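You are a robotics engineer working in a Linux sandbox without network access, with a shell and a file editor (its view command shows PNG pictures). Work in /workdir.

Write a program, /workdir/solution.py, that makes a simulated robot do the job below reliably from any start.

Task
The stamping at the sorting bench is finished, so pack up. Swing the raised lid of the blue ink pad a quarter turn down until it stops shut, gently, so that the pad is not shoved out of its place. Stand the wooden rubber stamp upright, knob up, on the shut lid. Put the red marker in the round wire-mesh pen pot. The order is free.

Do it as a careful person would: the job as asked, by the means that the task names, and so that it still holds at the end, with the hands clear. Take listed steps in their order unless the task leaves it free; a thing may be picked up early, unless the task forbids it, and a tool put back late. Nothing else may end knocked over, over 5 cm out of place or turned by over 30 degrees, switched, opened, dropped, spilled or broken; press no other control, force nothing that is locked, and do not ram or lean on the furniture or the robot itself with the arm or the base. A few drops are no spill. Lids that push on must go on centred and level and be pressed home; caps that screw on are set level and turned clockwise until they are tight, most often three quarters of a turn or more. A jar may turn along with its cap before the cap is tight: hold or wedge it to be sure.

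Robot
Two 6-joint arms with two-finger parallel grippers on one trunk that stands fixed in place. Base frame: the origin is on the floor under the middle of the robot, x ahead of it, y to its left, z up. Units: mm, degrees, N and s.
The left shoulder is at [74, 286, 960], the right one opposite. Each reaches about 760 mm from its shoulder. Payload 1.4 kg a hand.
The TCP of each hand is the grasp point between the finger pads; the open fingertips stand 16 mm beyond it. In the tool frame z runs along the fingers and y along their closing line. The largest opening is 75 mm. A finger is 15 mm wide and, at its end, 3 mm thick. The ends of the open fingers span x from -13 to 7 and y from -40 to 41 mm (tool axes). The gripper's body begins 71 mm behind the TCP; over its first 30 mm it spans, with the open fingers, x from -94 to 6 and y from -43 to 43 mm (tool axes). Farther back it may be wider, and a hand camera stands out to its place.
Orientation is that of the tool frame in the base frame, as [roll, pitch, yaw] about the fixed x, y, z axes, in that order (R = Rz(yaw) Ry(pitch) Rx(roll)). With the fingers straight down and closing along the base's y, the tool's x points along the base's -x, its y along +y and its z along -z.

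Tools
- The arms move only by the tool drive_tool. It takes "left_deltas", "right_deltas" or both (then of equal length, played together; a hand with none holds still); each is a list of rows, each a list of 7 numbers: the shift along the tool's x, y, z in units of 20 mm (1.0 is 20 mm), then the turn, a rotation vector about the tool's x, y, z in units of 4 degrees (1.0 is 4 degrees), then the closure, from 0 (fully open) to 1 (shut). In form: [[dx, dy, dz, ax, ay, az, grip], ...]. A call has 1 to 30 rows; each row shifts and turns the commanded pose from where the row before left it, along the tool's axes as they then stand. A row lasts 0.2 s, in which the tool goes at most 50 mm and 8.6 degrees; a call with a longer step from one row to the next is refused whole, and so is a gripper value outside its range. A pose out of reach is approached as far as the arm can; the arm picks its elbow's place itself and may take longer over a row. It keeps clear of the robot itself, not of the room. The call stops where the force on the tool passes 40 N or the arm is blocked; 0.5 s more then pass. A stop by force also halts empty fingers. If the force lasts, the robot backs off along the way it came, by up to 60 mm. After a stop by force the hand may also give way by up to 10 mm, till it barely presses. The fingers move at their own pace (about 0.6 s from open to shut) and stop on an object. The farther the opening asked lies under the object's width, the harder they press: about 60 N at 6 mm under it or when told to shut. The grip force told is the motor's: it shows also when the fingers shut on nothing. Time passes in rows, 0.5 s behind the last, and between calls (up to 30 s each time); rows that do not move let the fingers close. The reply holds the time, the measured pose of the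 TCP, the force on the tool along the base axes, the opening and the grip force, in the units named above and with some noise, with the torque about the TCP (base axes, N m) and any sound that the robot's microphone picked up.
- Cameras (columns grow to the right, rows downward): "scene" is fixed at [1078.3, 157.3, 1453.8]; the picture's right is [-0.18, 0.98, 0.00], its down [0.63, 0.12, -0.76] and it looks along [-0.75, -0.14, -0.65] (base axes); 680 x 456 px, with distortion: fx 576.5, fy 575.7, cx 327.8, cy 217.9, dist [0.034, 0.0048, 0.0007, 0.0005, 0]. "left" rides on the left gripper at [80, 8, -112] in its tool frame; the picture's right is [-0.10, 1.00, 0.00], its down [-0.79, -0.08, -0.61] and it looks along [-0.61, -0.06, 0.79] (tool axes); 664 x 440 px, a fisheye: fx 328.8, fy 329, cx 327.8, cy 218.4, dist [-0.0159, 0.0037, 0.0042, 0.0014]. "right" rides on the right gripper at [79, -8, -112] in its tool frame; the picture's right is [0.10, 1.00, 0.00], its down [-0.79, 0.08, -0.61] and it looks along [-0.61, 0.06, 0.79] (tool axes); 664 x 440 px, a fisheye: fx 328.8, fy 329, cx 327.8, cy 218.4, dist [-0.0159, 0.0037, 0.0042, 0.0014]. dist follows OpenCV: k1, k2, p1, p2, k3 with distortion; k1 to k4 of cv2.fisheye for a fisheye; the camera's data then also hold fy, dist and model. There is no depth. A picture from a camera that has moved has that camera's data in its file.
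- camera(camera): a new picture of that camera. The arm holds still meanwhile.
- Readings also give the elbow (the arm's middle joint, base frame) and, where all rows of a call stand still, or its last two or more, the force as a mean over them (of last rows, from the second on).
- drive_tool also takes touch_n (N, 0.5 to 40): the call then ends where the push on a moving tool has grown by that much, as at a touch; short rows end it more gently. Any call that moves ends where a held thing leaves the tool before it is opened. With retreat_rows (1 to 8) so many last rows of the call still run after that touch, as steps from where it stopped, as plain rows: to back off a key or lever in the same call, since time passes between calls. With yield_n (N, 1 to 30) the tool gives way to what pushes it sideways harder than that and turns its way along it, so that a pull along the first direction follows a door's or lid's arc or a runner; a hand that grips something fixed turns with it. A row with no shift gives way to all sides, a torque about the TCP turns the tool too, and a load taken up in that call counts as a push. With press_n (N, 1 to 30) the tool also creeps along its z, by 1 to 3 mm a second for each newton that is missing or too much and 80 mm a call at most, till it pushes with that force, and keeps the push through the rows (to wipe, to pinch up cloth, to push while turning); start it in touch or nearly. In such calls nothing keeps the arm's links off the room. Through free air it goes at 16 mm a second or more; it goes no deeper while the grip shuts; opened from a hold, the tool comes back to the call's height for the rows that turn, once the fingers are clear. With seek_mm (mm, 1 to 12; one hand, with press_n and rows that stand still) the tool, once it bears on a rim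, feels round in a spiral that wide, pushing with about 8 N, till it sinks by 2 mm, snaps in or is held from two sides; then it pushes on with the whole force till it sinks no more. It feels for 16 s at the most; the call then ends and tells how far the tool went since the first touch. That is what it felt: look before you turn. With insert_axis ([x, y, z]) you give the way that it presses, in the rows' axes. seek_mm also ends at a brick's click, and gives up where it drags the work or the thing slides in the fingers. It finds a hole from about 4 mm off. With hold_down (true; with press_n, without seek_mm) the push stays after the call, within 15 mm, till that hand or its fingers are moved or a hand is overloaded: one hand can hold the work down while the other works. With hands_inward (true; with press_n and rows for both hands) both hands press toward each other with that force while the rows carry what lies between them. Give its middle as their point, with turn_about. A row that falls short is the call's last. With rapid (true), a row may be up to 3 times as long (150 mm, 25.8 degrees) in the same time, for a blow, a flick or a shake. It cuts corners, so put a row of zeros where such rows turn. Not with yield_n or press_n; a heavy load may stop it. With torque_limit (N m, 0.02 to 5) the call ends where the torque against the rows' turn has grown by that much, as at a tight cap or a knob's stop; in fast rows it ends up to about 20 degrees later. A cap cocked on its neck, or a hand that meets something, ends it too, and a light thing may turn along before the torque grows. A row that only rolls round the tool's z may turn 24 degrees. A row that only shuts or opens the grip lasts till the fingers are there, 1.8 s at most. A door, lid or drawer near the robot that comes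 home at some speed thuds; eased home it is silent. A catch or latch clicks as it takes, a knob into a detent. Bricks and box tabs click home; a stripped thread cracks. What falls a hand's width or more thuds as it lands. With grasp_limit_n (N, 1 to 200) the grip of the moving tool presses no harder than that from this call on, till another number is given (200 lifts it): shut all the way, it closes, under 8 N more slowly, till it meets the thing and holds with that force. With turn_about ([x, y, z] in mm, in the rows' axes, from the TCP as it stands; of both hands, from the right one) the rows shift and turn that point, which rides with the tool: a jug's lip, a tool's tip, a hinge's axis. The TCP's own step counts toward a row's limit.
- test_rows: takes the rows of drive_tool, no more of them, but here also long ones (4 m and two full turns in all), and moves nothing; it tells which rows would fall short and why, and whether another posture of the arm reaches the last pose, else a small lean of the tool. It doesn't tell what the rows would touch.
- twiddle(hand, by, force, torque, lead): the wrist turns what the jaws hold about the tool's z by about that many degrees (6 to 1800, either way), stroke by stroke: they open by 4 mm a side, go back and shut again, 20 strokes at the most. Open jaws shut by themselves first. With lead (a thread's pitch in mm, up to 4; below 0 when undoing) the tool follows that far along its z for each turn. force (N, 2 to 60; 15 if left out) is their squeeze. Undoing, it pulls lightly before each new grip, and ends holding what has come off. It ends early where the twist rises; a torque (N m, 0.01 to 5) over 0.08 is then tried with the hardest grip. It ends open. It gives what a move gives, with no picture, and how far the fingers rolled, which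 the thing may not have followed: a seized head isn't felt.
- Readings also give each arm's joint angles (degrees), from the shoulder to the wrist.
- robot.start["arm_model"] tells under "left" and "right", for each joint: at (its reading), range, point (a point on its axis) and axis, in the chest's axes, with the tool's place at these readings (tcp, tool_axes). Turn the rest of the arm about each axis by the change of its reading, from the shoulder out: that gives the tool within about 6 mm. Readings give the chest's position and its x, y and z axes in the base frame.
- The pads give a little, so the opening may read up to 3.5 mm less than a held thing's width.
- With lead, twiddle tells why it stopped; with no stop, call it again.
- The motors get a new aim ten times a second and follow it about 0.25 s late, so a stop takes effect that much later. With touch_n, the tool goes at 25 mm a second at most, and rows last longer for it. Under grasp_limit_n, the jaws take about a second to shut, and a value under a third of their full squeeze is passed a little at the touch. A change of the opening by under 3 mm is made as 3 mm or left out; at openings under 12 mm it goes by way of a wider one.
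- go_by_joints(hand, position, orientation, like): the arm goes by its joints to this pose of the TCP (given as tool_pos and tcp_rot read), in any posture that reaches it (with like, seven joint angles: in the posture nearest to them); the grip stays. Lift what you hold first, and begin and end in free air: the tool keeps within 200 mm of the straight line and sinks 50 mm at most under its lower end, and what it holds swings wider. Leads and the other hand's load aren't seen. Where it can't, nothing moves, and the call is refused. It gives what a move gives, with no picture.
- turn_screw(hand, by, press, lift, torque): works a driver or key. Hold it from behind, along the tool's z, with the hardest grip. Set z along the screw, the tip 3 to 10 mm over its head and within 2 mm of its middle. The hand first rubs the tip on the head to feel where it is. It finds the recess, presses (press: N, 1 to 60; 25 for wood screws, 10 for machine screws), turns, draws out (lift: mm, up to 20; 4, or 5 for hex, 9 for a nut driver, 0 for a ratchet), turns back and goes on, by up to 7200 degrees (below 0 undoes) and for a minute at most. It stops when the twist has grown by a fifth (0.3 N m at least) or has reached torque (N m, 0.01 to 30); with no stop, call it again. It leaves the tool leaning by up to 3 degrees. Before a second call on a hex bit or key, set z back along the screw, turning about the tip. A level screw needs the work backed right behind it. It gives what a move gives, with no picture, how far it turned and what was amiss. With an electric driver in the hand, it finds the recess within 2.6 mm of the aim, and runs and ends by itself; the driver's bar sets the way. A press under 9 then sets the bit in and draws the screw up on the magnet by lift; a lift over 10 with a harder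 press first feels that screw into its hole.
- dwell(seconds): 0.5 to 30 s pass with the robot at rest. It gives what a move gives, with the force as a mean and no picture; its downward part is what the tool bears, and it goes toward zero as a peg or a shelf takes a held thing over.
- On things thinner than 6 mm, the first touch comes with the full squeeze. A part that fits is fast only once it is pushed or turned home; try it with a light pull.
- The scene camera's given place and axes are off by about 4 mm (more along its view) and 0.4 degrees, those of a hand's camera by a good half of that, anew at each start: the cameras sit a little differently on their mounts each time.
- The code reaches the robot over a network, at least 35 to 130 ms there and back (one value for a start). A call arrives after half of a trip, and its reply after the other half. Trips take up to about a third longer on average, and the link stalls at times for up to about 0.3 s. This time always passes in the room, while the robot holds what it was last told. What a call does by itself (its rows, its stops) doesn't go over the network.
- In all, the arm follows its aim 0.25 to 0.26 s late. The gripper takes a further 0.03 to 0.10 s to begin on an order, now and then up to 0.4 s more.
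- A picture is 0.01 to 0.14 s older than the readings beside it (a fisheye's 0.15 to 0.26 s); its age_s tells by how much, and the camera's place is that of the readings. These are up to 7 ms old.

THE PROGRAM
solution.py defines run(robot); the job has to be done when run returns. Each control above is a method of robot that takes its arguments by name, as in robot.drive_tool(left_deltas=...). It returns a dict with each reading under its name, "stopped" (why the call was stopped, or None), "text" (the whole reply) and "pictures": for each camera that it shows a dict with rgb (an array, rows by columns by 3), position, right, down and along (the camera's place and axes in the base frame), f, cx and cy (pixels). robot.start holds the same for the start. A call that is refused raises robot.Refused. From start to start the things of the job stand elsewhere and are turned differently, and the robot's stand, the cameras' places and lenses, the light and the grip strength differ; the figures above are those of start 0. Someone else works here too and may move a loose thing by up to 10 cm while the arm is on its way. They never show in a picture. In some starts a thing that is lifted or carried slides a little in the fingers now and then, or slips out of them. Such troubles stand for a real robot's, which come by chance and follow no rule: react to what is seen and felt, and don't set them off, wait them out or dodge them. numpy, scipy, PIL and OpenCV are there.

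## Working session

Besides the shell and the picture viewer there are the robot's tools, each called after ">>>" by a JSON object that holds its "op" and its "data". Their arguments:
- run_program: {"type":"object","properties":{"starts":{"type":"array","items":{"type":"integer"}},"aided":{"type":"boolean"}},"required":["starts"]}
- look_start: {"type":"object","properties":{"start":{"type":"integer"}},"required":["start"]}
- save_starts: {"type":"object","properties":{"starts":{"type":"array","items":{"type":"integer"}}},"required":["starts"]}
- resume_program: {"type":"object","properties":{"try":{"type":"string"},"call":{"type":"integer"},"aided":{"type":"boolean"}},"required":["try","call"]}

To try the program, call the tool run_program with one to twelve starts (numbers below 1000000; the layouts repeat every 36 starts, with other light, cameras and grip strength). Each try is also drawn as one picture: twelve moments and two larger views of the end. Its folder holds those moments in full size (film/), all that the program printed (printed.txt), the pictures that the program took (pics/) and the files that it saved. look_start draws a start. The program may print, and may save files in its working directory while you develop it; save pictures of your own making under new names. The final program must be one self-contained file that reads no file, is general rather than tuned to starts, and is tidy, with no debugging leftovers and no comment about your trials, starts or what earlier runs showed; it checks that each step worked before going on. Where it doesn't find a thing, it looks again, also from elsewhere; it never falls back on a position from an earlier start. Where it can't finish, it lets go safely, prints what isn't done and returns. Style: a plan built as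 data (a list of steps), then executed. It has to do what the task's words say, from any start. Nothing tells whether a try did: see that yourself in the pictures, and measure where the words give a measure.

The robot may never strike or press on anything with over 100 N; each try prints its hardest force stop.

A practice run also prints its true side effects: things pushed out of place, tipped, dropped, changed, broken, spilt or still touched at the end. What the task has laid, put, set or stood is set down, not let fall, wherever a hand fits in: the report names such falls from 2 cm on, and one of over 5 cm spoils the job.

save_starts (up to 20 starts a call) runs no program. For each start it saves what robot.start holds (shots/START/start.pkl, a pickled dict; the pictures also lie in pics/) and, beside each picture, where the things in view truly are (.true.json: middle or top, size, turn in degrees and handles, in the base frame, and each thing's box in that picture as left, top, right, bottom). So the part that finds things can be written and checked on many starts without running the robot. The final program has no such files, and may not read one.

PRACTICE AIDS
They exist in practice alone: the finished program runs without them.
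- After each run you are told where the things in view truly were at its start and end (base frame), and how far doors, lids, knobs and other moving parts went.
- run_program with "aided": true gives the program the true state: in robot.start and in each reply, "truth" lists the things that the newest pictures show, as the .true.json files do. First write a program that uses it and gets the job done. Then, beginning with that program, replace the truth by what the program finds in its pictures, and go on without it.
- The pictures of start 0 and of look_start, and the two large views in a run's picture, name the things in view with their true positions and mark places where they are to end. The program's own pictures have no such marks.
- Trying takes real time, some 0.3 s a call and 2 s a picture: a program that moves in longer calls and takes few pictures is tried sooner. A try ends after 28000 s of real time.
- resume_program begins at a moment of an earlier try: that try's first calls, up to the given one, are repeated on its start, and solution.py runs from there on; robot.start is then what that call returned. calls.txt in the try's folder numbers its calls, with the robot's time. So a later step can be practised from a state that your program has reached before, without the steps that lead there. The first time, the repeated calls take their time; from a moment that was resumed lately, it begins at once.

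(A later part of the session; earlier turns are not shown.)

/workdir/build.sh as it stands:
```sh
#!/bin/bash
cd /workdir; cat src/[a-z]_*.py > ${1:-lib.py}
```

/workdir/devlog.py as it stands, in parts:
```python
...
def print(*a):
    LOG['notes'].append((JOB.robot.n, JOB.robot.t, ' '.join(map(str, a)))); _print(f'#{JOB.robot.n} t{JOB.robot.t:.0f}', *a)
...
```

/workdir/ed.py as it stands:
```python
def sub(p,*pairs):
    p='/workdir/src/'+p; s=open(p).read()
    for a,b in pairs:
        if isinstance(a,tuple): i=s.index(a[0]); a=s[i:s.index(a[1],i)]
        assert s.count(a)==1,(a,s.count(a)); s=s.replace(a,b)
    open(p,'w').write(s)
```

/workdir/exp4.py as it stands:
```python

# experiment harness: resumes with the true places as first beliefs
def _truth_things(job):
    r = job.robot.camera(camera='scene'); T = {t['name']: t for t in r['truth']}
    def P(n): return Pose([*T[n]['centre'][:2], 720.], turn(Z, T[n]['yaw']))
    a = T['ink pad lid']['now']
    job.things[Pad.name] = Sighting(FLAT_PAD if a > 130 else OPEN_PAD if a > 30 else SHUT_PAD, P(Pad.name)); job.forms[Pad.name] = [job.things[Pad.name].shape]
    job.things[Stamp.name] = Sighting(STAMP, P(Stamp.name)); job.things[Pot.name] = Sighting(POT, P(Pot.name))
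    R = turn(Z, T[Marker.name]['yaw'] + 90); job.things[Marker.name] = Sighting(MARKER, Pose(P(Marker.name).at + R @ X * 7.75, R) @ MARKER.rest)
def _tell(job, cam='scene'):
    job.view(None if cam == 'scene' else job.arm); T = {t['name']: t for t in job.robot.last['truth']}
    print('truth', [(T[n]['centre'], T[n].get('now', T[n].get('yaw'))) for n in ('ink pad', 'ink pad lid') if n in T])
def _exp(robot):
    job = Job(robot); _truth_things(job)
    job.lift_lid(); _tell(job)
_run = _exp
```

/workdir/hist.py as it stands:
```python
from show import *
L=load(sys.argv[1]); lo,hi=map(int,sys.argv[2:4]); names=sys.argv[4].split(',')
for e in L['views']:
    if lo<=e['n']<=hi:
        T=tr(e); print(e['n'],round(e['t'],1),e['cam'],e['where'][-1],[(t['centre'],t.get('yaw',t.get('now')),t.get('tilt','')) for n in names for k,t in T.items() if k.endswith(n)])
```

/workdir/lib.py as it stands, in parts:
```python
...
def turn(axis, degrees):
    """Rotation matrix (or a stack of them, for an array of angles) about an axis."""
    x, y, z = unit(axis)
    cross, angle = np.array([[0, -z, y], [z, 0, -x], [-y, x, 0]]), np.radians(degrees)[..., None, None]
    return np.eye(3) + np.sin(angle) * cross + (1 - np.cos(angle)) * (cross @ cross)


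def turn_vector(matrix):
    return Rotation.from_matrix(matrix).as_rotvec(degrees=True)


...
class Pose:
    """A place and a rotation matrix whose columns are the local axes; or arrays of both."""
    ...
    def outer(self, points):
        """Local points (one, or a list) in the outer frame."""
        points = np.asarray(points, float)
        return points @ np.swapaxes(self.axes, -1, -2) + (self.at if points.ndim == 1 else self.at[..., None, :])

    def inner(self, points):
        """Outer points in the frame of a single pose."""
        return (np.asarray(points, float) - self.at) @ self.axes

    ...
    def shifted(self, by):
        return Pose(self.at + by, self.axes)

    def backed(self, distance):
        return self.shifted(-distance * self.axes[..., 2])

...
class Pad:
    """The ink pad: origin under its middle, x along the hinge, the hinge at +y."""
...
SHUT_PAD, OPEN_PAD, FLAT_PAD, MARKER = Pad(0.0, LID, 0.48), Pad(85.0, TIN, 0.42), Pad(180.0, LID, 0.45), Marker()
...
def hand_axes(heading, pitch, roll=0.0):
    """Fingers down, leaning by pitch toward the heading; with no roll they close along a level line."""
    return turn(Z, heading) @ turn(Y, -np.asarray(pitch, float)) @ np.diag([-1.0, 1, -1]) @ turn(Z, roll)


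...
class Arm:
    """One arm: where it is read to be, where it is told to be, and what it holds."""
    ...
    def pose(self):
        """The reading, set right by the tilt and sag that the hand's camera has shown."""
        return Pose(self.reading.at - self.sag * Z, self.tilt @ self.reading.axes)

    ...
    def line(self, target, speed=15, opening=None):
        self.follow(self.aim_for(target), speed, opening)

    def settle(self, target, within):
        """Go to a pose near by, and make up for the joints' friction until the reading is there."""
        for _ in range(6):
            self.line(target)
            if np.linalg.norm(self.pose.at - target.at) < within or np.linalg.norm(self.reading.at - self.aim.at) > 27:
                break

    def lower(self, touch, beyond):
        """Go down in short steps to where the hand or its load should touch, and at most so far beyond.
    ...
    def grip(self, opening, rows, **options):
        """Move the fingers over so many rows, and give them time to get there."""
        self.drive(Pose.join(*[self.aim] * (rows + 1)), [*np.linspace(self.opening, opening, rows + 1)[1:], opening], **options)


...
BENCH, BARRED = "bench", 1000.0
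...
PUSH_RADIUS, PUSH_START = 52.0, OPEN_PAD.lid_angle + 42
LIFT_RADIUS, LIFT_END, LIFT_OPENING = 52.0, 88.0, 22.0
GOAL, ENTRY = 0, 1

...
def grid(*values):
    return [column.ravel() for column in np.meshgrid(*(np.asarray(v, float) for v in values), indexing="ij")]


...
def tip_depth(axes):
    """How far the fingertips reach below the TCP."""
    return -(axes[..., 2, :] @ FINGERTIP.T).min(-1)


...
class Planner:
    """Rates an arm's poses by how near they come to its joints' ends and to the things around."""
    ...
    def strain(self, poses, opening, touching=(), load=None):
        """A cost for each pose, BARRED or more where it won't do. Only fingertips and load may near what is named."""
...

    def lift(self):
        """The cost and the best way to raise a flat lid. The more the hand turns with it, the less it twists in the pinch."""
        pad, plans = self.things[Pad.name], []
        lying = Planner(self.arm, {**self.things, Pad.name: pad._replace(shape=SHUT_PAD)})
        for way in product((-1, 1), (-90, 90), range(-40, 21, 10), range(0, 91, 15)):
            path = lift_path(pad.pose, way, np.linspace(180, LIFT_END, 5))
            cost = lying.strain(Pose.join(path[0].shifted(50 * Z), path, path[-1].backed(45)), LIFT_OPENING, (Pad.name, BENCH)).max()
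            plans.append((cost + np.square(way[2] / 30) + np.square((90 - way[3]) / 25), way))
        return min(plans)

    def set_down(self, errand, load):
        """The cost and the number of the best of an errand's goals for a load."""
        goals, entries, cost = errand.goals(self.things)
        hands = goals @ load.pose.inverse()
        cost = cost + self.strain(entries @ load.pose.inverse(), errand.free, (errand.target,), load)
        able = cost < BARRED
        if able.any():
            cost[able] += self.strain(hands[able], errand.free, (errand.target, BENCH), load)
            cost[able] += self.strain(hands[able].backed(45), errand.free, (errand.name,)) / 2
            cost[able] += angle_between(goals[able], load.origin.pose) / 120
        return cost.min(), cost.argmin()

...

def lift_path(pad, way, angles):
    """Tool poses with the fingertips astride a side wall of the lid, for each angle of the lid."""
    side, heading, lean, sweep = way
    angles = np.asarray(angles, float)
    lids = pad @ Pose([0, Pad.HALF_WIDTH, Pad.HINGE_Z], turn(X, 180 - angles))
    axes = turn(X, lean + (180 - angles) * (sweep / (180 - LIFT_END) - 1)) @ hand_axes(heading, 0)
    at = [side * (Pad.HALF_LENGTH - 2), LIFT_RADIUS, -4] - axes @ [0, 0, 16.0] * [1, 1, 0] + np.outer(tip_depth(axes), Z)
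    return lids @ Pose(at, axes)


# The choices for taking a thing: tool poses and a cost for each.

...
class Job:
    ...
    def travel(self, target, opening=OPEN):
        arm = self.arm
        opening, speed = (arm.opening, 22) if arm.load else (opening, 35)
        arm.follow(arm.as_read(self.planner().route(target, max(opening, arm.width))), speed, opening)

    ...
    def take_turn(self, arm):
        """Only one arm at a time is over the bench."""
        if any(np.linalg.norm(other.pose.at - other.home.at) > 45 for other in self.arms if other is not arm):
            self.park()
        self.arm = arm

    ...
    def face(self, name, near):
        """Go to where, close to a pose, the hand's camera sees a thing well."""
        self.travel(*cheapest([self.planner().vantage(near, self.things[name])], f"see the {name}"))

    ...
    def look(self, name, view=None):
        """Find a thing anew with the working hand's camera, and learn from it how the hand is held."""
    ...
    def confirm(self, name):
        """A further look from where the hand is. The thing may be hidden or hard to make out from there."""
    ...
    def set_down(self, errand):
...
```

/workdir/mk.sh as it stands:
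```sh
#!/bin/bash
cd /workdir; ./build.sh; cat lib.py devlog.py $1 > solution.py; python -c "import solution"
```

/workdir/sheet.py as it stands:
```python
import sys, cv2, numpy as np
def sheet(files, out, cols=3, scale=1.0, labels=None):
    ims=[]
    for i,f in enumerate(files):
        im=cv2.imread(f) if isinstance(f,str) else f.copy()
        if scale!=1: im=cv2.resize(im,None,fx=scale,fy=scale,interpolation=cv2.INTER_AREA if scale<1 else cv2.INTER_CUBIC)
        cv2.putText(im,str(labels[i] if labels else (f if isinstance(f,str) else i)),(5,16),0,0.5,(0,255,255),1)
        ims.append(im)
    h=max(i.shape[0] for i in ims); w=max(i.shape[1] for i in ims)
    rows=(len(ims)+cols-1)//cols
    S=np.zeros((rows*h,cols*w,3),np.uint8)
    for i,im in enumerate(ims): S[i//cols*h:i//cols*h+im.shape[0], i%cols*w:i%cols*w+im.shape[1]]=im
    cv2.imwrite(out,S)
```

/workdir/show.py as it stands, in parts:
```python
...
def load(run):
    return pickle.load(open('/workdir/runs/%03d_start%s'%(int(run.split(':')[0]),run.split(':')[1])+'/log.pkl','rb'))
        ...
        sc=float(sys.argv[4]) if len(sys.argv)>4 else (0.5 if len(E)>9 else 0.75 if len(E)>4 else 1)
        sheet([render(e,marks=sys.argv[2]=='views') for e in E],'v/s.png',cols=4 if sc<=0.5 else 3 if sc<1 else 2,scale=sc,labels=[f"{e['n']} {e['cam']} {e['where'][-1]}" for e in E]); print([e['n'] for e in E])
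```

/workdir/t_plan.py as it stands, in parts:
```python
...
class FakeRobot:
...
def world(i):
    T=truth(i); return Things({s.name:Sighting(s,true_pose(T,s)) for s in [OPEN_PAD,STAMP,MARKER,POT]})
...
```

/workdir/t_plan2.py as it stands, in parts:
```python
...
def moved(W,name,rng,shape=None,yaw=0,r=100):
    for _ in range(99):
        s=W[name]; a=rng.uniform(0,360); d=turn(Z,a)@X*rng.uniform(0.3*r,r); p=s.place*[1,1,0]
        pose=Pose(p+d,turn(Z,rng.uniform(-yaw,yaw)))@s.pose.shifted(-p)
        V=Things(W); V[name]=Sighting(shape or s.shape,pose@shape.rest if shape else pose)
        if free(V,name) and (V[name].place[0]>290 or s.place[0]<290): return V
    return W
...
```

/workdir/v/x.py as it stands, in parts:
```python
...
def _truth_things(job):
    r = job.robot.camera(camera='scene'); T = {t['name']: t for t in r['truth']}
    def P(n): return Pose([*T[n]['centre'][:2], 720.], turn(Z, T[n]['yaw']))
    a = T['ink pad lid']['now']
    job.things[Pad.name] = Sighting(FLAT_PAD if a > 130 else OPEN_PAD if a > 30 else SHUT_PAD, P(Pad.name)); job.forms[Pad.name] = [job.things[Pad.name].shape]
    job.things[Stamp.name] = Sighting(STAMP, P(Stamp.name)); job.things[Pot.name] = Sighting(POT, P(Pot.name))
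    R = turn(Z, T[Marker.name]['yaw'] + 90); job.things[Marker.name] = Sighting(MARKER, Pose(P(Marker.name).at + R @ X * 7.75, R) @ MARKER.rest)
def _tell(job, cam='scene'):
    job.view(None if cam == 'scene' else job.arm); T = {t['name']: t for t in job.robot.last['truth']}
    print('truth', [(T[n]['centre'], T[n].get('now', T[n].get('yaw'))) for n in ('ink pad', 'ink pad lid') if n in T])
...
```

View /workdir/v/s.png

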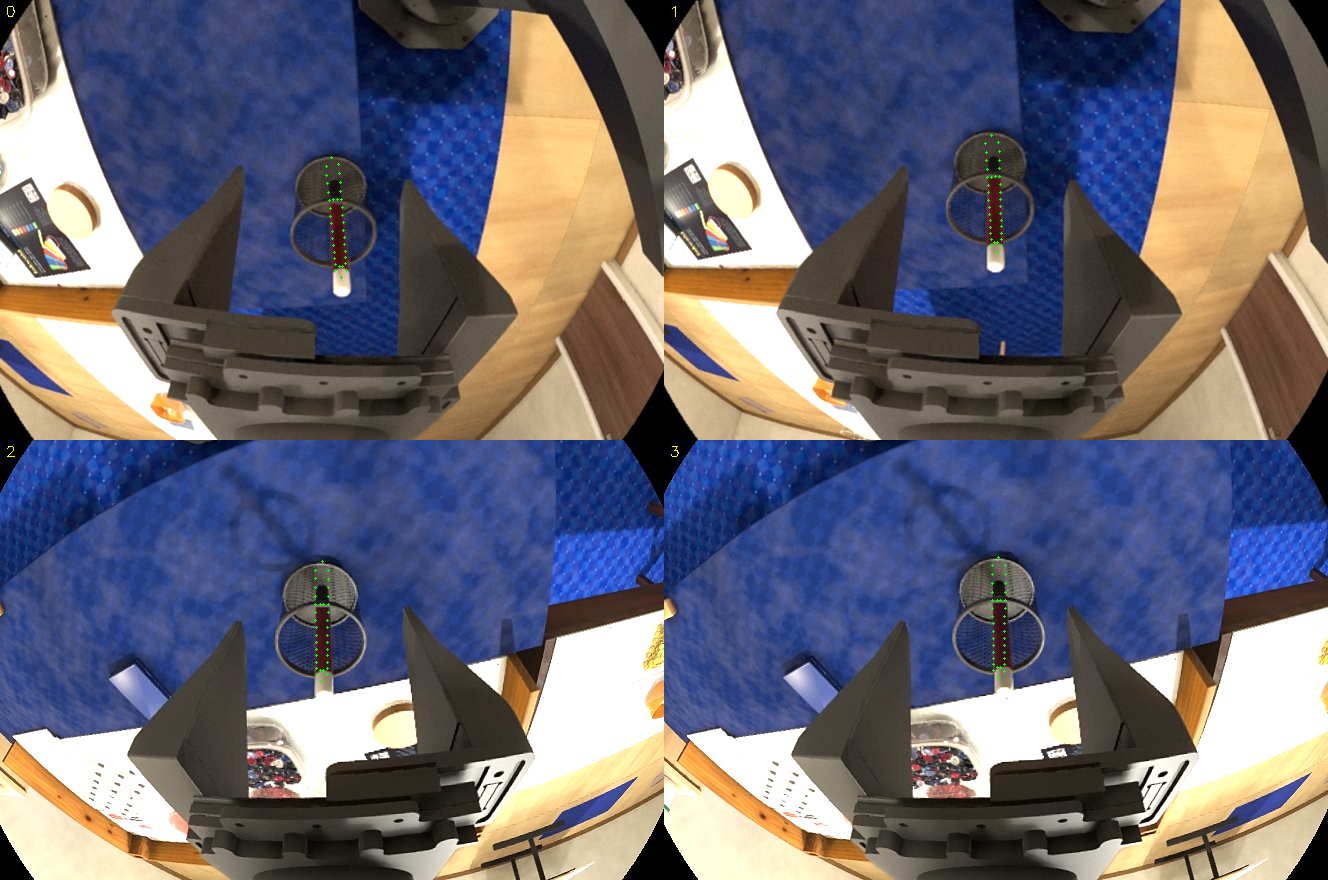

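```bash
cd /workdir; export OMP_NUM_THREADS=1 OPENBLAS_NUM_THREADS=1; cat t_plan2.py; cat dev.py; sed -i "s/{e\['where'\]\[-1\]}/{(e['where'] or [''])[-1]}/" show.py; sed -i "s/e\['where'\]\[-1\],/(e['where'] or [''])[-1],/" hist.py
```

```text
from t_plan import *
def free(W,name):
    s=W[name]; pts=s.pose.outer(s.shape.template(s.pose.inner(np.array([400,0,1500.])),6).points)
    return all(min(sol.distance(o.pose.inner(pts)).min() for sol in o.shape.solids)>10 for n,o in W.items() if n!=name)
def moved(W,name,rng,shape=None,yaw=0,r=100):
    for _ in range(99):
        s=W[name]; a=rng.uniform(0,360); d=turn(Z,a)@X*rng.uniform(0.3*r,r); p=s.place*[1,1,0]
        pose=Pose(p+d,turn(Z,rng.uniform(-yaw,yaw)))@s.pose.shifted(-p)
        V=Things(W); V[name]=Sighting(shape or s.shape,pose@shape.rest if shape else pose)
        if free(V,name) and (V[name].place[0]>290 or s.place[0]<290): return V
    return W
def one(i):
    r=FakeRobot(i); W0=world(i); rng=np.random.default_rng(i); out={}
    A=[Arm(r,h) for h in ('left','right')]
    W1=Things(W0); W1[Pad.name]=W0[Pad.name]._replace(shape=SHUT_PAD)
    W2=Things(W1); del W2[Marker.name]; W2[Pot.name]=W2[Pot.name]._replace(shape=FULL_POT)
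    best=lambda W,E: min(Planner(a,W).carry(E)[0] for a in A)
    for k in range(4):
        W=moved(W0,Pad.name,rng,yaw=20); out.setdefault('push',[]).append(min(Planner(a,W).push()[0] for a in A))
        out.setdefault('pot',[]).append(best(moved(W1,Pot.name,rng),MARKER_TO_POT))
        out.setdefault('marker',[]).append(best(moved(W1,Marker.name,rng,yaw=25),MARKER_TO_POT))
        out.setdefault('marker any',[]).append(best(moved(W1,Marker.name,rng,yaw=180,r=150),MARKER_TO_POT))
        out.setdefault('stamp',[]).append(best(moved(W2,Stamp.name,rng,yaw=25),STAMP_TO_LID))
        out.setdefault('pad',[]).append(best(moved(W2,Pad.name,rng,yaw=25),STAMP_TO_LID))
        out.setdefault('side',[]).append(best(moved(W2,Stamp.name,rng,STAMP_ON_SIDE,180),STAMP_TO_LID))
        out.setdefault('end',[]).append(best(moved(W2,Stamp.name,rng,STAMP_ON_END,180),STAMP_TO_LID))
    return out
if __name__=='__main__':
    with mp.Pool(2) as p: R=p.map(one,range(36))
    for k in R[0]:
        c=np.array([r[k] for r in R]); print(k,f'median {np.median(c):.1f} >10: {np.mean(c>10):.2f} barred {np.mean(c>=1000):.2f}',np.flatnonzero((c>=1000).any(1)))
import pickle, json, time, sys
from lib import *
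from sheet import sheet
def truth(i):
    T={}
    for c in ['left','right','scene']:
        for t in json.load(open(f'/workdir/shots/{i}/pics/000_{c}.true.json'))['things']: T[t['name']]=t
    return T
def true_pose(T,shape):
    t=T[shape.name]; c=np.array(t['centre'],float)
    if shape.name=='red marker':
        R=turn(Z,t['yaw']+90); return Pose(np.array([*c[:2],720])+R@X*7.75,R)@shape.rest
    return Pose(np.array([*c[:2],720.]),turn(Z,t['yaw']))
def draw(v,shape,pose,r=None,size=400,gain=1.4,spots=True):
    t=shape.template(pose.inner(v.camera.at),3.5)
    u,w=v.project(pose.outer(t.points)); cx,cy=int((u.min()+u.max())/2),int((w.min()+w.max())/2)
    r=r or int(max(np.ptp(u),np.ptp(w))/2*1.25)+3; s=size/(2*r)
    M=np.array([[s,0,size/2-s*cx],[0,s,size/2-s*cy]])
    im=cv2.warpAffine(np.clip(v.picture['rgb'][:,:,::-1]*gain,0,255).astype(np.uint8),M,(size,size),flags=cv2.INTER_CUBIC)
    for a,b in zip(u,w): cv2.circle(im,(int(round(s*(a-cx)+size/2)),int(round(s*(b-cy)+size/2))),1,(0,255,0),-1)
    if spots:
        u,w=v.project(pose.outer(t.spots))
        for a,b,c in zip(u,w,t.colours): cv2.drawMarker(im,(int(s*(a-cx)+size/2),int(s*(b-cy)+size/2)),{WOOD:(0,0,255),RED:(0,255,255),WHITE:(255,0,0),GREY:(255,255,255),TIN:(255,255,0),CLOTH:(255,128,0)}[c],0,5)
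    return im
def perr(shape,p,q):
    d=p.outer(shape.key_spot)-q.outer(shape.key_spot); y=turn_vector(p.axes@q.axes.T)[2]
    per=360 if shape in (OPEN_PAD,FLAT_PAD,MARKER) else 180
    return d, (0 if shape is POT else (y+per/2)%per-per/2)
FORMS={Pad.name:(OPEN_PAD,SHUT_PAD,FLAT_PAD),Pot.name:(POT,),Marker.name:(MARKER,),Stamp.name:(STAMP,STAMP_ON_SIDE,STAMP_ON_END)}
```

```bash
cd /workdir; export OMP_NUM_THREADS=1 OPENBLAS_NUM_THREADS=1; cat > e1.py <<'E'
from ed import sub
sub('e_plan.py',
('''LIFT_RADIUS, LIFT_END, LIFT_OPENING = 52.0, 88.0, 22.0
''','''LIFT_END, LIFT_OPENING = 98.0, 20.0
'''),
(('''    def lift(self):''','''    def set_down(self, errand, load):'''),'''    def lift(self):
        """The cost and the best pinch, in the lid's frame, by which to raise a flat lid."""
        pad, (pinches, cost) = self.things[Pad.name], lid_pinches()
        lying = Planner(self.arm, {**self.things, Pad.name: pad._replace(shape=SHUT_PAD)})
        path = lift_path(pad.pose, pinches[:, None], np.linspace(180, LIFT_END, 5))
        cost = cost + lying.strain(path, LIFT_OPENING, (Pad.name, BENCH)).max(1)
        cost += (lying.strain(path[:, 0].shifted(50 * Z), LIFT_OPENING) + lying.strain(path[:, -1].backed(25), LIFT_OPENING)) / 2
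        return cost.min(), pinches[cost.argmin()]

'''),
(('''def lift_path(pad, way, angles):''','''# The choices for taking a thing'''),'''def lift_path(pad, pinch, angles):
    """Tool poses that turn with the lid, for each of its angles."""
    return pad @ Pose([0, Pad.HALF_WIDTH, Pad.HINGE_Z], turn(X, 180 - np.asarray(angles, float))) @ pinch


def lid_pinches():
    """A flat lid is a shallow tray. Tool poses, from its hinge, with the fingertips astride its wall; and a cost for each."""
    walls = np.array([(side * 53, y, 90) for side in (-1, 1) for y in (35, 55)] + [(x, 69.5, 0) for x in (-35, 0, 35)])
    wall, flip, pitch = grid(range(len(walls)), (0, 180), range(-50, 51, 5))
    x, y, heading = walls[wall.astype(int)].T
    axes = hand_axes(heading + flip, pitch)
    at = np.column_stack([x, y, tip_depth(axes) - 4]) - axes @ [0, 0, 16.0] * [1, 1, 0]
    return Pose(at, axes), np.square(pitch / 30)


'''))
E
python e1.py; ./build.sh; cat > t_lift.py <<'E'
from t_plan2 import *
import lib
def one(i):
    r=FakeRobot(i); W0=world(i); rng=np.random.default_rng(i); out=[]
    A=[Arm(r,h) for h in ('left','right')]
    W0[Pad.name]=W0[Pad.name]._replace(shape=FLAT_PAD)
    for k in range(8):
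        for _ in range(50):
            W=moved(W0,Pad.name,rng,yaw=15); d=W0[Pad.name].pose.inner(W[Pad.name].pose.at)
            if d[1]<-25: break
        row=[]
        for end in (90,98,104):
            lib.LIFT_END=end
            c,p=min((Planner(a,W).lift() for a in A),key=lambda x:x[0]); row.append(c)
        out.append((*row,*W[Pad.name].pose.at[:2],turn_vector(W[Pad.name].pose.axes)[2],*p.at[:2],np.degrees(np.arccos(-p.axes[2,2]))))
    return out
if __name__=='__main__':
    with mp.Pool(2) as p: R=np.array(p.map(one,range(36)))
    for k in range(3):
        c=R[:,:,k]; print(k,f'median {np.median(c):.1f} >10: {np.mean(c>10):.2f} barred {np.mean(c>=1000):.2f}',np.flatnonzero((c>=1000).any(1)))
    np.set_printoptions(suppress=True,linewidth=200)
    for i in range(36): print(i,np.minimum(R[i,:,1],999).round().astype(int),R[i,0,3:].round().astype(int))
E
python t_lift.py
```

```text
0 median 1026.6 >10: 0.67 barred 0.52 [ 0  1  3  4  5  6  7  8  9 10 11 12 13 14 16 17 18 19 21 23 24 26 27 28
 29 30 31 33 34 35]
1 median 5.5 >10: 0.34 barred 0.29 [ 0  3  5 10 12 16 17 21 23 26 27 28 29 31 34]
2 median 3.4 >10: 0.28 barred 0.25 [ 0  3  5 10 12 16 17 21 23 26 27 28 29 34]
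0 [999 999 999 999 999 999 999 999] [504 -81  84 -53  47  50]
1 [3 4 4 4 3 3 5 4] [ 572 -150   -8  -42   70   25]
2 [2 1 2 1 1 2 1 1] [ 568  -18 -159    9   70   35]
3 [999 999 999 999 999 999 999  10] [499  10  81 -53  47  50]
4 [1 4 1 1 1 4 3 1] [ 496 -120  146   44   70   35]
5 [999 999 999 999 999 999 999 999] [603 -40 101 -53  47  50]
6 [1 0 0 1 0 0 2 0] [ 410  -97 -129   38   70   10]
7 [  7   4   3   8 509   2   2 511] [376 -85 -95  31  70  15]
8 [1 2 4 3 3 5 5 1] [ 550 -295  -24   -5   70   20]
9 [1 3 1 2 2 2 3 2] [ 530 -130    5  -39   70   15]
10 [999 999 999 999 999 999 999 999] [ 639 -161   96  -53   47   50]
11 [ 5 11  5  2  4  3  3  1] [ 512 -194   34  -53   66   45]
12 [999 999 999 999 999 518 999 999] [645 -75 159 -53  47  50]
13 [11  7  4  9  8  3  1  3] [ 276 -427  157  -34   70    5]
14 [ 7  5  6  8  7  3 10  9] [ 581 -169 -176   42   70   25]
15 [3 2 3 3 3 3 2 4] [ 354 -322  177    3   70   10]
16 [516 999   4 508 511 999 999   3] [616 -54 152  45  70  40]
17 [999   7 999 999 999   6 999 999] [ 523 -123  110   47   70   50]
18 [3 2 2 6 5 2 7 5] [ 364 -127  -94   28   70   25]
19 [1 0 1 1 1 1 1 1] [ 513 -199   -6  -38   70   10]
20 [6 4 3 3 6 3 4 2] [ 219 -441  -45   53   44   35]
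21 [  3 999   6   3   3 999 999   6] [629 -45 153  46  70  45]
22 [5 6 6 6 6 7 3 5] [ 508   19 -155   43   70   30]
23 [999 999 999 999 999 999 999 999] [ 502 -303 -101  -53   47   50]
24 [5 5 4 4 3 5 3 7] [ 596 -182   -8  -44   70   35]
25 [6 6 3 5 5 6 3 4] [ 510 -159 -154   53   39   15]
26 [999  28 999 999 518 999 999 999] [ 487  -12 -179    9   70   35]
27 [  8 999   9   4 999 999   7 999] [ 600 -174   42   23   70   50]
28 [  7 999   3   4 999   2   8 999] [ 697 -328    3  -45   70   40]
29 [999 999 509 999   6 999 999 999] [ 545 -207  118  -53   47   50]
30 [1 9 4 5 4 9 7 8] [ 500 -141  -15  -39   70   15]
31 [  5 999   6 999  11   9   4   5] [ 461 -191 -139    3   70   10]
32 [2 1 1 1 2 2 1 1] [ 645 -106   20  -43   70   30]
33 [  2   8 512   3   1   2   5   4] [443 -57 153  44  70  35]
34 [999 999   4   7 999   6   5 999] [351  22 158  53  43  30]
35 [  5   7  10   4   5   3   9 514] [585 -79 -21 -46  70  45]
```

```bash
cd /workdir; export OMP_NUM_THREADS=1 OPENBLAS_NUM_THREADS=1; cat > exp6.py <<'E'

def _path(pad, way, angles):
    side, heading, lean, sweep = way
    angles = np.asarray(angles, float)
    lids = pad @ Pose([0, Pad.HALF_WIDTH, Pad.HINGE_Z], turn(X, 180 - angles))
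    axes = turn(X, lean + (180 - angles) * (sweep / 90 - 1)) @ hand_axes(heading, 0)
    at = [side * (Pad.HALF_LENGTH - 2), 56, -4] - axes @ [0, 0, 16.0] * [1, 1, 0] + np.outer(tip_depth(axes), Z)
    return lids @ Pose(at, axes)
def _exp(robot):
    job = Job(robot); _truth_things(job); self = job
    way, arm = (-1, -90, -25, 45), self.arms[1]
    self.take_turn(arm)
    def at(angle): return _path(self.things[Pad.name].pose, way, [angle])[0]
    self.face(Pad.name, at(180).shifted(110 * Z)); self.look(Pad.name)
    self.travel(at(180).shifted(60 * Z), LIFT_OPENING); self.confirm(Pad.name)
    arm.settle(at(180).shifted(25 * Z), 2)
    h = arm.lower(at(180), 12); print('height', h); arm.sag += h; _tell(self, 'hand')
    arm.grip(0, 12, grasp_limit_n=1); print('width', arm.width); _tell(self, 'hand')
    for angle in (170, 160, 150, 135, 120, 105, 92):
        arm.line(at(angle), 6); _tell(self, 'hand')
    arm.grip(LIFT_OPENING, 6, grasp_limit_n=200); _tell(self, 'hand')
    arm.line(arm.pose.backed(45), 10); _tell(self)
_run = _exp
E
cat exp4.py exp6.py > v/x.py; ./mk.sh v/x.py; python show.py 15:19 moves 9 40 | cut -c1-140; cat runs/015_start19/printed.txt
```

```text
9 70.8 r 1 settle [549.2, -91.8, 770.1] lag [4.4, 1.0, 8.0] 1.2 F [5, 3, 1] w 75.1  
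10 71.8 r 2 lower [548.5, -92.6, 762.3] lag [3.7, 0.4, 8.2] 1.1 F [0, 0, 2] w 75.1  
11 72.8 r 1 lower [547.4, -93.7, 754.0] lag [2.3, -0.8, 5.3] 0.7 F [-10, -7, 2] w 75.1  
12 73.7 r 1 lower [548.5, -93.1, 751.6] lag [2.6, -0.9, 5.9] 0.5 F [-11, -6, 3] w 75.1  
13 74.5 r 1 lower [548.6, -92.6, 751.7] lag [2.4, -0.8, 9.0] 0.4 F [-8, -5, 3] w 74.9  
14 75.3 r 1 lower [548.6, -92.4, 751.6] lag [2.1, -0.8, 11.9] 0.3 F [-9, -5, 5] w 74.9  
15 76.2 r 1 lower [548.7, -92.4, 751.5] lag [2.0, -0.9, 14.8] 0.3 F [-8, -5, 7] w 74.9  
16 77.2 r 2 lower [548.8, -92.8, 752.0] lag [2.1, -1.3, 3.5] 0.3 F [-8, -5, 3] w 75.1  
17 78.5 r 3  [548.6, -92.9, 752.3] lag [1.9, -1.4, -4.2] 0.2 F [-3, -2, -1] w 75.1  
18 79.5 r 2 grip [548.2, -92.8, 753.9] lag [1.5, -1.3, -2.6] 0.5 F [0, 0, -1] w 70.9  
20 81.4 r 2 grip [548.2, -92.7, 752.9] lag [1.5, -1.2, -3.6] 0.4 F [4, 3, -1] w 67.0  
22 83.2 r 2 grip [547.4, -93.7, 752.5] lag [0.7, -2.2, -4.0] 0.6 F [1, 2, -1] w 63.0  
24 85.3 r 4  [544.7, -94.8, 755.3] lag [-2.0, -3.3, -11.2] 1.2 F [3, 3, -4] w 51.1  
26 87.5 r 4  [546.9, -95.4, 768.8] lag [-0.1, -2.7, -7.7] 0.7 F [7, 5, -2] w 38.2  
28 89.6 r 4  [545.7, -97.4, 774.4] lag [-1.7, -2.3, -12.1] 1.2 F [0, 0, -2] w 38.2  
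30 91.8 r 4  [548.8, -99.3, 789.2] lag [0.8, -0.7, -7.3] 0.5 F [6, 4, -1] w 38.2  
#19 t80 truth [([565.0, -177.0, 726.0], 9.0), ([553.0, -105.0, 723.0], 180.0)]
#21 t81 truth [([565.0, -177.0, 726.0], 9.0), ([553.0, -105.0, 723.0], 180.0)]
#23 t83 truth [([565.0, -177.0, 726.0], 9.0), ([553.0, -105.0, 723.0], 180.0)]
#25 t85 truth [([566.0, -182.0, 726.0], 10.0), ([554.0, -111.0, 723.0], 180.0)]
#27 t88 truth [([566.0, -182.0, 726.0], 10.0), ([554.0, -111.0, 723.0], 180.0)]
#29 t90 truth [([566.0, -182.0, 726.0], 10.0), ([554.0, -111.0, 723.0], 180.0)]
#31 t92 truth [([566.0, -182.0, 726.0], 10.0), ([554.0, -111.0, 723.0], 180.0)]
```

>>> {"op": "resume_program", "data": {"try": "011_start19", "call": 18, "aided": true}}

```text
start 19: the program ran to its end; ended at 103 s after 39 calls; force stops 0; side effects: none; picture: runs/017_start19/film.png
truly, at the start (base frame, mm): ink pad lid middle [500.0, -94.0, 764.0], turned to 85.0 degrees (shut 0.0, open 180.0); rubber stamp middle [351.0, -317.0, 759.0], turned 153.0 degrees; ink pad middle [500.0, -133.0, 726.0], turned 0.0 degrees; red marker middle [515.0, 55.0, 727.0], turned -90.0 degrees; pen pot middle [347.0, 146.0, 769.0], turned 17.0 degrees; marker cap middle [581.0, 55.0, 727.0], turned -90.0 degrees
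truly, at the end (base frame, mm): ink pad lid middle [555.0, -105.0, 723.0], turned to 180.0 degrees (shut 0.0, open 180.0); rubber stamp middle [351.0, -317.0, 759.0], turned 153.0 degrees; ink pad middle [566.0, -177.0, 726.0], turned 9.0 degrees; red marker middle [515.0, 55.0, 727.0], turned -90.0 degrees; pen pot middle [347.0, 146.0, 769.0], turned 17.0 degrees; marker cap middle [581.0, 55.0, 727.0], turned -90.0 degrees; oblong transfer offcut middle [750.0, -277.0, 725.0], its own corners [[735.0, -252.0, 724.0], [737.0, -304.0, 724.0], [765.0, -303.0, 724.0], [763.0, -251.0, 724.0]], 100% lying open; cut-out transfer middle [773.0, -261.0, 725.0], its own corners [[746.0, -236.0, 724.0], [747.0, -285.0, 726.0], [799.0, -267.0, 724.0], [799.0, -254.0, 724.0]], 100% lying open; oblong clear tub middle [749.0, -9.0, 754.0], turned -92.0 degrees; pointed transfer offcut middle [786.0, -311.0, 724.0], its own corners [[771.0, -301.0, 724.0], [771.0, -301.0, 724.0], [797.0, -323.0, 724.0], [800.0, -302.0, 724.0]], 100% lying open; coral bowl middle [914.0, -161.0, 763.0], turned -90.0 degrees; blank grey slip middle [743.0, -493.0, 731.0], its own corners [[731.0, -466.0, 730.0], [734.0, -521.0, 730.0], [755.0, -520.0, 730.0], [752.0, -465.0, 729.0]], 100% lying open
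truly, parts that move: ink pad lid turns from 0 (shut) to 180 (open) degrees: 85 at the start, 85 to 180 on the way, 180 at the end
#18 t79 height -0.9336535249381086
#19 t79 truth [([565.0, -177.0, 727.0], 9.0), ([553.0, -105.0, 722.0], 180.0)]
#20 t83 width 2.9
#21 t83 truth [([565.0, -177.0, 727.0], 10.0), ([553.0, -105.0, 722.0], 180.0)]
#23 t85 truth [([564.0, -176.0, 726.0], 11.0), ([551.0, -105.0, 723.0], 180.0)]
#25 t87 truth [([563.0, -176.0, 726.0], 10.0), ([551.0, -104.0, 734.0], 161.5)]
#27 t89 truth [([563.0, -176.0, 726.0], 9.0), ([551.0, -106.0, 741.0], 150.4)]
#29 t91 truth [([565.0, -179.0, 726.0], 10.0), ([554.0, -113.0, 748.0], 136.7)]
#31 t93 truth [([566.0, -180.0, 726.0], 10.0), ([555.0, -119.0, 755.0], 123.2)]
#33 t96 truth [([566.0, -179.0, 726.0], 9.0), ([558.0, -126.0, 761.0], 107.6)]
#35 t98 truth [([566.0, -178.0, 727.0], 9.0), ([560.0, -134.0, 765.0], 94.0)]
#37 t100 truth [([566.0, -177.0, 726.0], 9.0), ([555.0, -105.0, 723.0], 180.0)]
#39 t103 truth [([566.0, -177.0, 726.0], 9.0), ([555.0, -105.0, 723.0], 180.0)]
```

```bash
cd /workdir; export OMP_NUM_THREADS=1 OPENBLAS_NUM_THREADS=1; python - <<'E'
from show import *
L=load('17:19')
for m in L['moves']:
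    if m['n']>17: print(m['n'],m['where'][-1:],m['pos'],m['rot'],(m['pos']-m['aim'][0]).round(1),m['w'],m['g'],m['F'],m['extra'])
E
python show.py 17:19 pics "[21,29,35,37]" 1
```

```text
18 ['lower'] [494.7, -87.3, 742.2] [-176.8, 25.5, 102.9] [ 5.6 -2.   3.6] 20.5 0.0 [6.5, 4.2, 0.5] {}
20 ['grip'] [494.2, -88.5, 742.7] [-176.9, 25.8, 102.8] [ 5.1 -3.2  4.1] 2.9 0.9 [0.4, 0.6, 1.5] {}
22 [] [492.8, -91.1, 742.4] [-176.6, 21.5, 102.7] [ 3.  -4.3 -6. ] 2.9 0.9 [-0.2, 0.9, -1.2] {}
24 [] [494.6, -92.5, 761.9] [-176.9, 15.5, 102.0] [ 2.1 -3.1 -6.6] 2.9 1.3 [6.3, 3.5, -1.0] {}
26 [] [495.9, -97.7, 772.8] [-177.1, 10.7, 101.7] [ 1.1 -1.5 -6.3] 2.9 0.5 [4.9, 3.8, -1.4] {}
28 [] [499.2, -111.9, 784.7] [-177.3, 2.9, 101.7] [ 1.2 -3.  -6.1] 2.9 1.4 [5.7, 3.1, -1.2] {}
30 [] [501.6, -124.8, 794.0] [-177.5, -4.3, 101.0] [ 0.9 -3.1 -5.3] 2.9 0.3 [3.3, 1.9, -0.7] {}
32 [] [506.1, -139.4, 801.3] [-177.9, -11.4, 100.9] [ 2.  -2.3 -2.1] 2.9 1.0 [2.2, 0.2, -0.7] {}
34 [] [509.5, -155.0, 805.1] [-178.2, -18.2, 100.7] [ 3.8 -2.6  3.9] 2.9 1.0 [-6.3, 0.0, 0.5] {}
36 ['grip'] [509.9, -155.0, 805.2] [-178.0, -18.2, 100.6] [ 4.2 -2.6  4. ] 19.6 0.1 [-3.8, 0.2, 0.7] {}
38 [] [507.8, -170.0, 834.9] [-176.4, -18.4, 100.0] [-0.2 -3.2 -8.9] 19.6 0.1 [-1.4, 0.8, -2.5] {}
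[21, 29, 35, 37]
```

View /workdir/v/s.png

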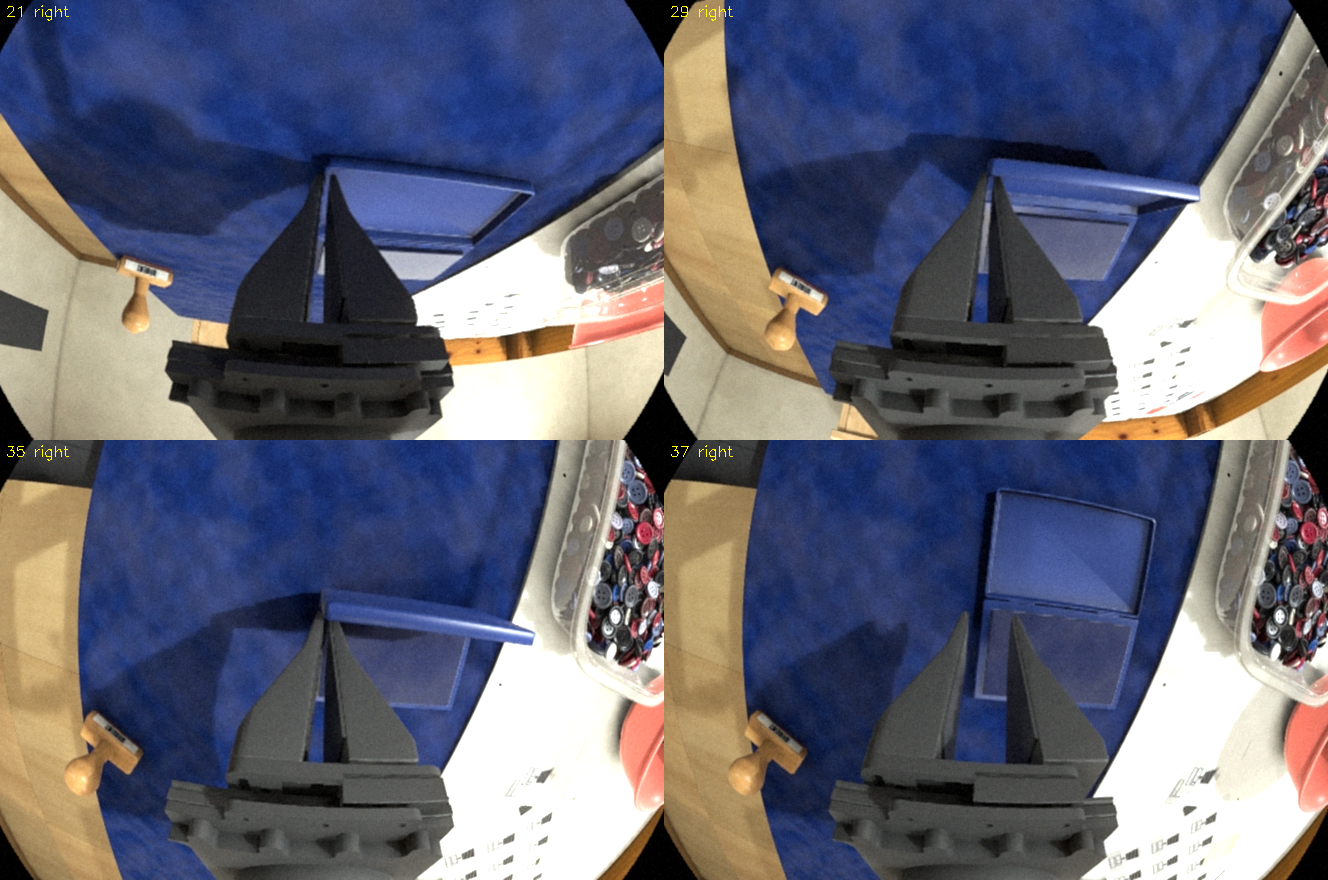

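```bash
cd /workdir; export OMP_NUM_THREADS=1 OPENBLAS_NUM_THREADS=1; cat > exp6.py <<'E'

END, RAD = 83, 46
def _path(pad, way, angles):
    side, heading, lean, lean1 = way
    angles = np.asarray(angles, float)
    lids = pad @ Pose([0, Pad.HALF_WIDTH, Pad.HINGE_Z], turn(X, 180 - angles))
    axes = turn(X, np.interp(angles, [END, 180], [lean1, lean]) - (180 - angles)) @ hand_axes(heading, 0)
    at = [side * (Pad.HALF_LENGTH - 2), RAD, -4] - axes @ [0, 0, 16.0] * [1, 1, 0] + np.outer(tip_depth(axes), Z)
    return lids @ Pose(at, axes)
def _exp(robot):
    job = Job(robot); _truth_things(job); self = job
    way, arm = (-1, -90, -25, 22), self.arms[1]
    self.take_turn(arm)
    def at(angle): return _path(self.things[Pad.name].pose, way, [angle])[0]
    self.face(Pad.name, at(180).shifted(110 * Z)); self.look(Pad.name)
    self.travel(at(180).shifted(60 * Z), LIFT_OPENING); self.confirm(Pad.name)
    arm.settle(at(180).shifted(25 * Z), 2)
    h = arm.lower(at(180), 12); print('height', h); arm.sag += h; _tell(self, 'hand')
    arm.grip(0, 12, grasp_limit_n=1); print('width', arm.width); _tell(self, 'hand')
    for angle in (170, 160, 150, 135, 120, 105, 92, END):
        arm.line(at(angle), 6); _tell(self, 'hand')
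    arm.grip(14, 2); _tell(self, 'hand')
    arm.grip(LIFT_OPENING, 2, grasp_limit_n=200); _tell(self, 'hand')
    arm.line(arm.pose.shifted(-20 * self.things[Pad.name].pose.axes[:, 1]), 10); _tell(self, 'hand')
    arm.line(arm.pose.backed(45), 10); _tell(self)
_run = _exp
E
cat exp4.py exp6.py > v/x.py; ./mk.sh v/x.py; cat t_ease.py
```

```text
from t_plan import *
# for each layout: the greatest lean of the tool toward the hinge with the fingers closing across the hinge
for i in range(36):
    r=FakeRobot(i); W=world(i); pad=W[Pad.name].pose; out=[]
    for h in ('left','right'):
        a=Arm(r,h); P=Planner(a,{**W,Pad.name:W[Pad.name]._replace(shape=SHUT_PAD)})
        phi,side,psi,flip=grid(range(-40,41,4),range(-50,51,10),[-30,-15,0,15,30],[0,180])
        axes=pad.axes@turn(X,phi)@turn(Y,side)@np.diag([-1.,1,-1])@turn(Z,psi+flip)
        sg=np.where(flip==0,-1,1)
        c=0
        for d,z,op in [(20,58,30),(55,20,60),(78,18,60)]:
            tip=pad.outer([0,36-d,z]); at=tip-(axes@np.stack([0*sg,sg*op/2,16+0*sg],-1)[...,None])[...,0]
            c=np.maximum(c,P.strain(Pose(at,axes),op,(Pad.name,BENCH)))
        ok=c<6
        out.append(int(phi[ok].max()) if ok.any() else None)
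    b=np.array([60,-300]); d=pad.at[:2]-b
    print(i,'r',int(np.linalg.norm(d)),'hinge bearing',int((np.degrees(np.arctan2(pad.axes[1,1],pad.axes[0,1])-np.arctan2(d[1],d[0]))+180)%360-180),out,flush=True)
```

>>> {"op": "resume_program", "data": {"try": "011_start19", "call": 18, "aided": true}}

```text
start 19: the program ran to its end; ended at 116 s after 51 calls; force stops 0; side effects: ink pad was pushed out of place; picture: runs/018_start19/film.png
truly, at the start (base frame, mm): ink pad lid middle [500.0, -94.0, 764.0], turned to 85.0 degrees (shut 0.0, open 180.0); rubber stamp middle [351.0, -317.0, 759.0], turned 153.0 degrees; ink pad middle [500.0, -133.0, 726.0], turned 0.0 degrees; red marker middle [515.0, 55.0, 727.0], turned -90.0 degrees; pen pot middle [347.0, 146.0, 769.0], turned 17.0 degrees; marker cap middle [581.0, 55.0, 727.0], turned -90.0 degrees
truly, at the end (base frame, mm): ink pad lid middle [558.0, -143.0, 723.0], turned to 180.0 degrees (shut 0.0, open 180.0); rubber stamp middle [351.0, -317.0, 759.0], turned 153.0 degrees; ink pad middle [570.0, -215.0, 726.0], turned 9.0 degrees; red marker middle [515.0, 55.0, 727.0], turned -90.0 degrees; pen pot middle [347.0, 146.0, 769.0], turned 17.0 degrees; oblong transfer offcut middle [750.0, -277.0, 725.0], its own corners [[735.0, -252.0, 724.0], [737.0, -304.0, 724.0], [765.0, -303.0, 724.0], [763.0, -251.0, 724.0]], 100% lying open; marker cap middle [581.0, 55.0, 727.0], turned -90.0 degrees; cut-out transfer middle [773.0, -261.0, 725.0], its own corners [[746.0, -236.0, 724.0], [747.0, -285.0, 726.0], [799.0, -267.0, 724.0], [799.0, -254.0, 724.0]], 100% lying open; oblong clear tub middle [749.0, -9.0, 754.0], turned -92.0 degrees; pointed transfer offcut middle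 [786.0, -311.0, 724.0], its own corners [[771.0, -301.0, 724.0], [771.0, -301.0, 724.0], [797.0, -323.0, 724.0], [800.0, -302.0, 724.0]], 100% lying open; blank grey slip middle [743.0, -493.0, 731.0], its own corners [[731.0, -466.0, 730.0], [734.0, -521.0, 730.0], [755.0, -520.0, 730.0], [752.0, -465.0, 729.0]], 100% lying open; coral bowl middle [914.0, -161.0, 763.0], turned -90.0 degrees
truly, parts that move: ink pad lid turns from 0 (shut) to 180 (open) degrees: 85 at the start, 85 to 180 on the way, 180 at the end
#24 t83 height -2.509451067648115
#25 t83 truth [([565.0, -177.0, 727.0], 9.0), ([553.0, -105.0, 722.0], 180.0)]
#26 t88 width 2.5
#27 t88 truth [([565.0, -176.0, 727.0], 10.0), ([553.0, -104.0, 722.0], 180.0)]
#29 t90 truth [([564.0, -177.0, 726.0], 10.0), ([551.0, -105.0, 723.0], 179.9)]
#31 t92 truth [([561.0, -179.0, 731.0], 10.0), ([548.0, -107.0, 734.0], 178.0)]
#33 t95 truth [([566.0, -182.0, 733.0], 10.0), ([553.0, -111.0, 743.0], 179.0)]
#35 t98 truth [([567.0, -187.0, 736.0], 10.0), ([555.0, -116.0, 752.0], 175.0)]
#37 t100 truth [([569.0, -195.0, 737.0], 11.0), ([557.0, -126.0, 757.0], 168.2)]
#39 t102 truth [([570.0, -206.0, 737.0], 10.0), ([559.0, -138.0, 763.0], 163.1)]
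#41 t105 truth [([573.0, -213.0, 737.0], 11.0), ([561.0, -148.0, 767.0], 156.9)]
#43 t108 truth [([571.0, -219.0, 733.0], 11.0), ([560.0, -154.0, 759.0], 143.3)]
#45 t110 truth [([570.0, -215.0, 726.0], 9.0), ([558.0, -143.0, 723.0], 180.0)]
#47 t112 truth [([570.0, -215.0, 726.0], 9.0), ([558.0, -143.0, 723.0], 180.0)]
#49 t114 truth [([570.0, -215.0, 726.0], 9.0), ([558.0, -143.0, 723.0], 180.0)]
#51 t116 truth [([570.0, -215.0, 726.0], 9.0), ([558.0, -143.0, 723.0], 180.0)]
```

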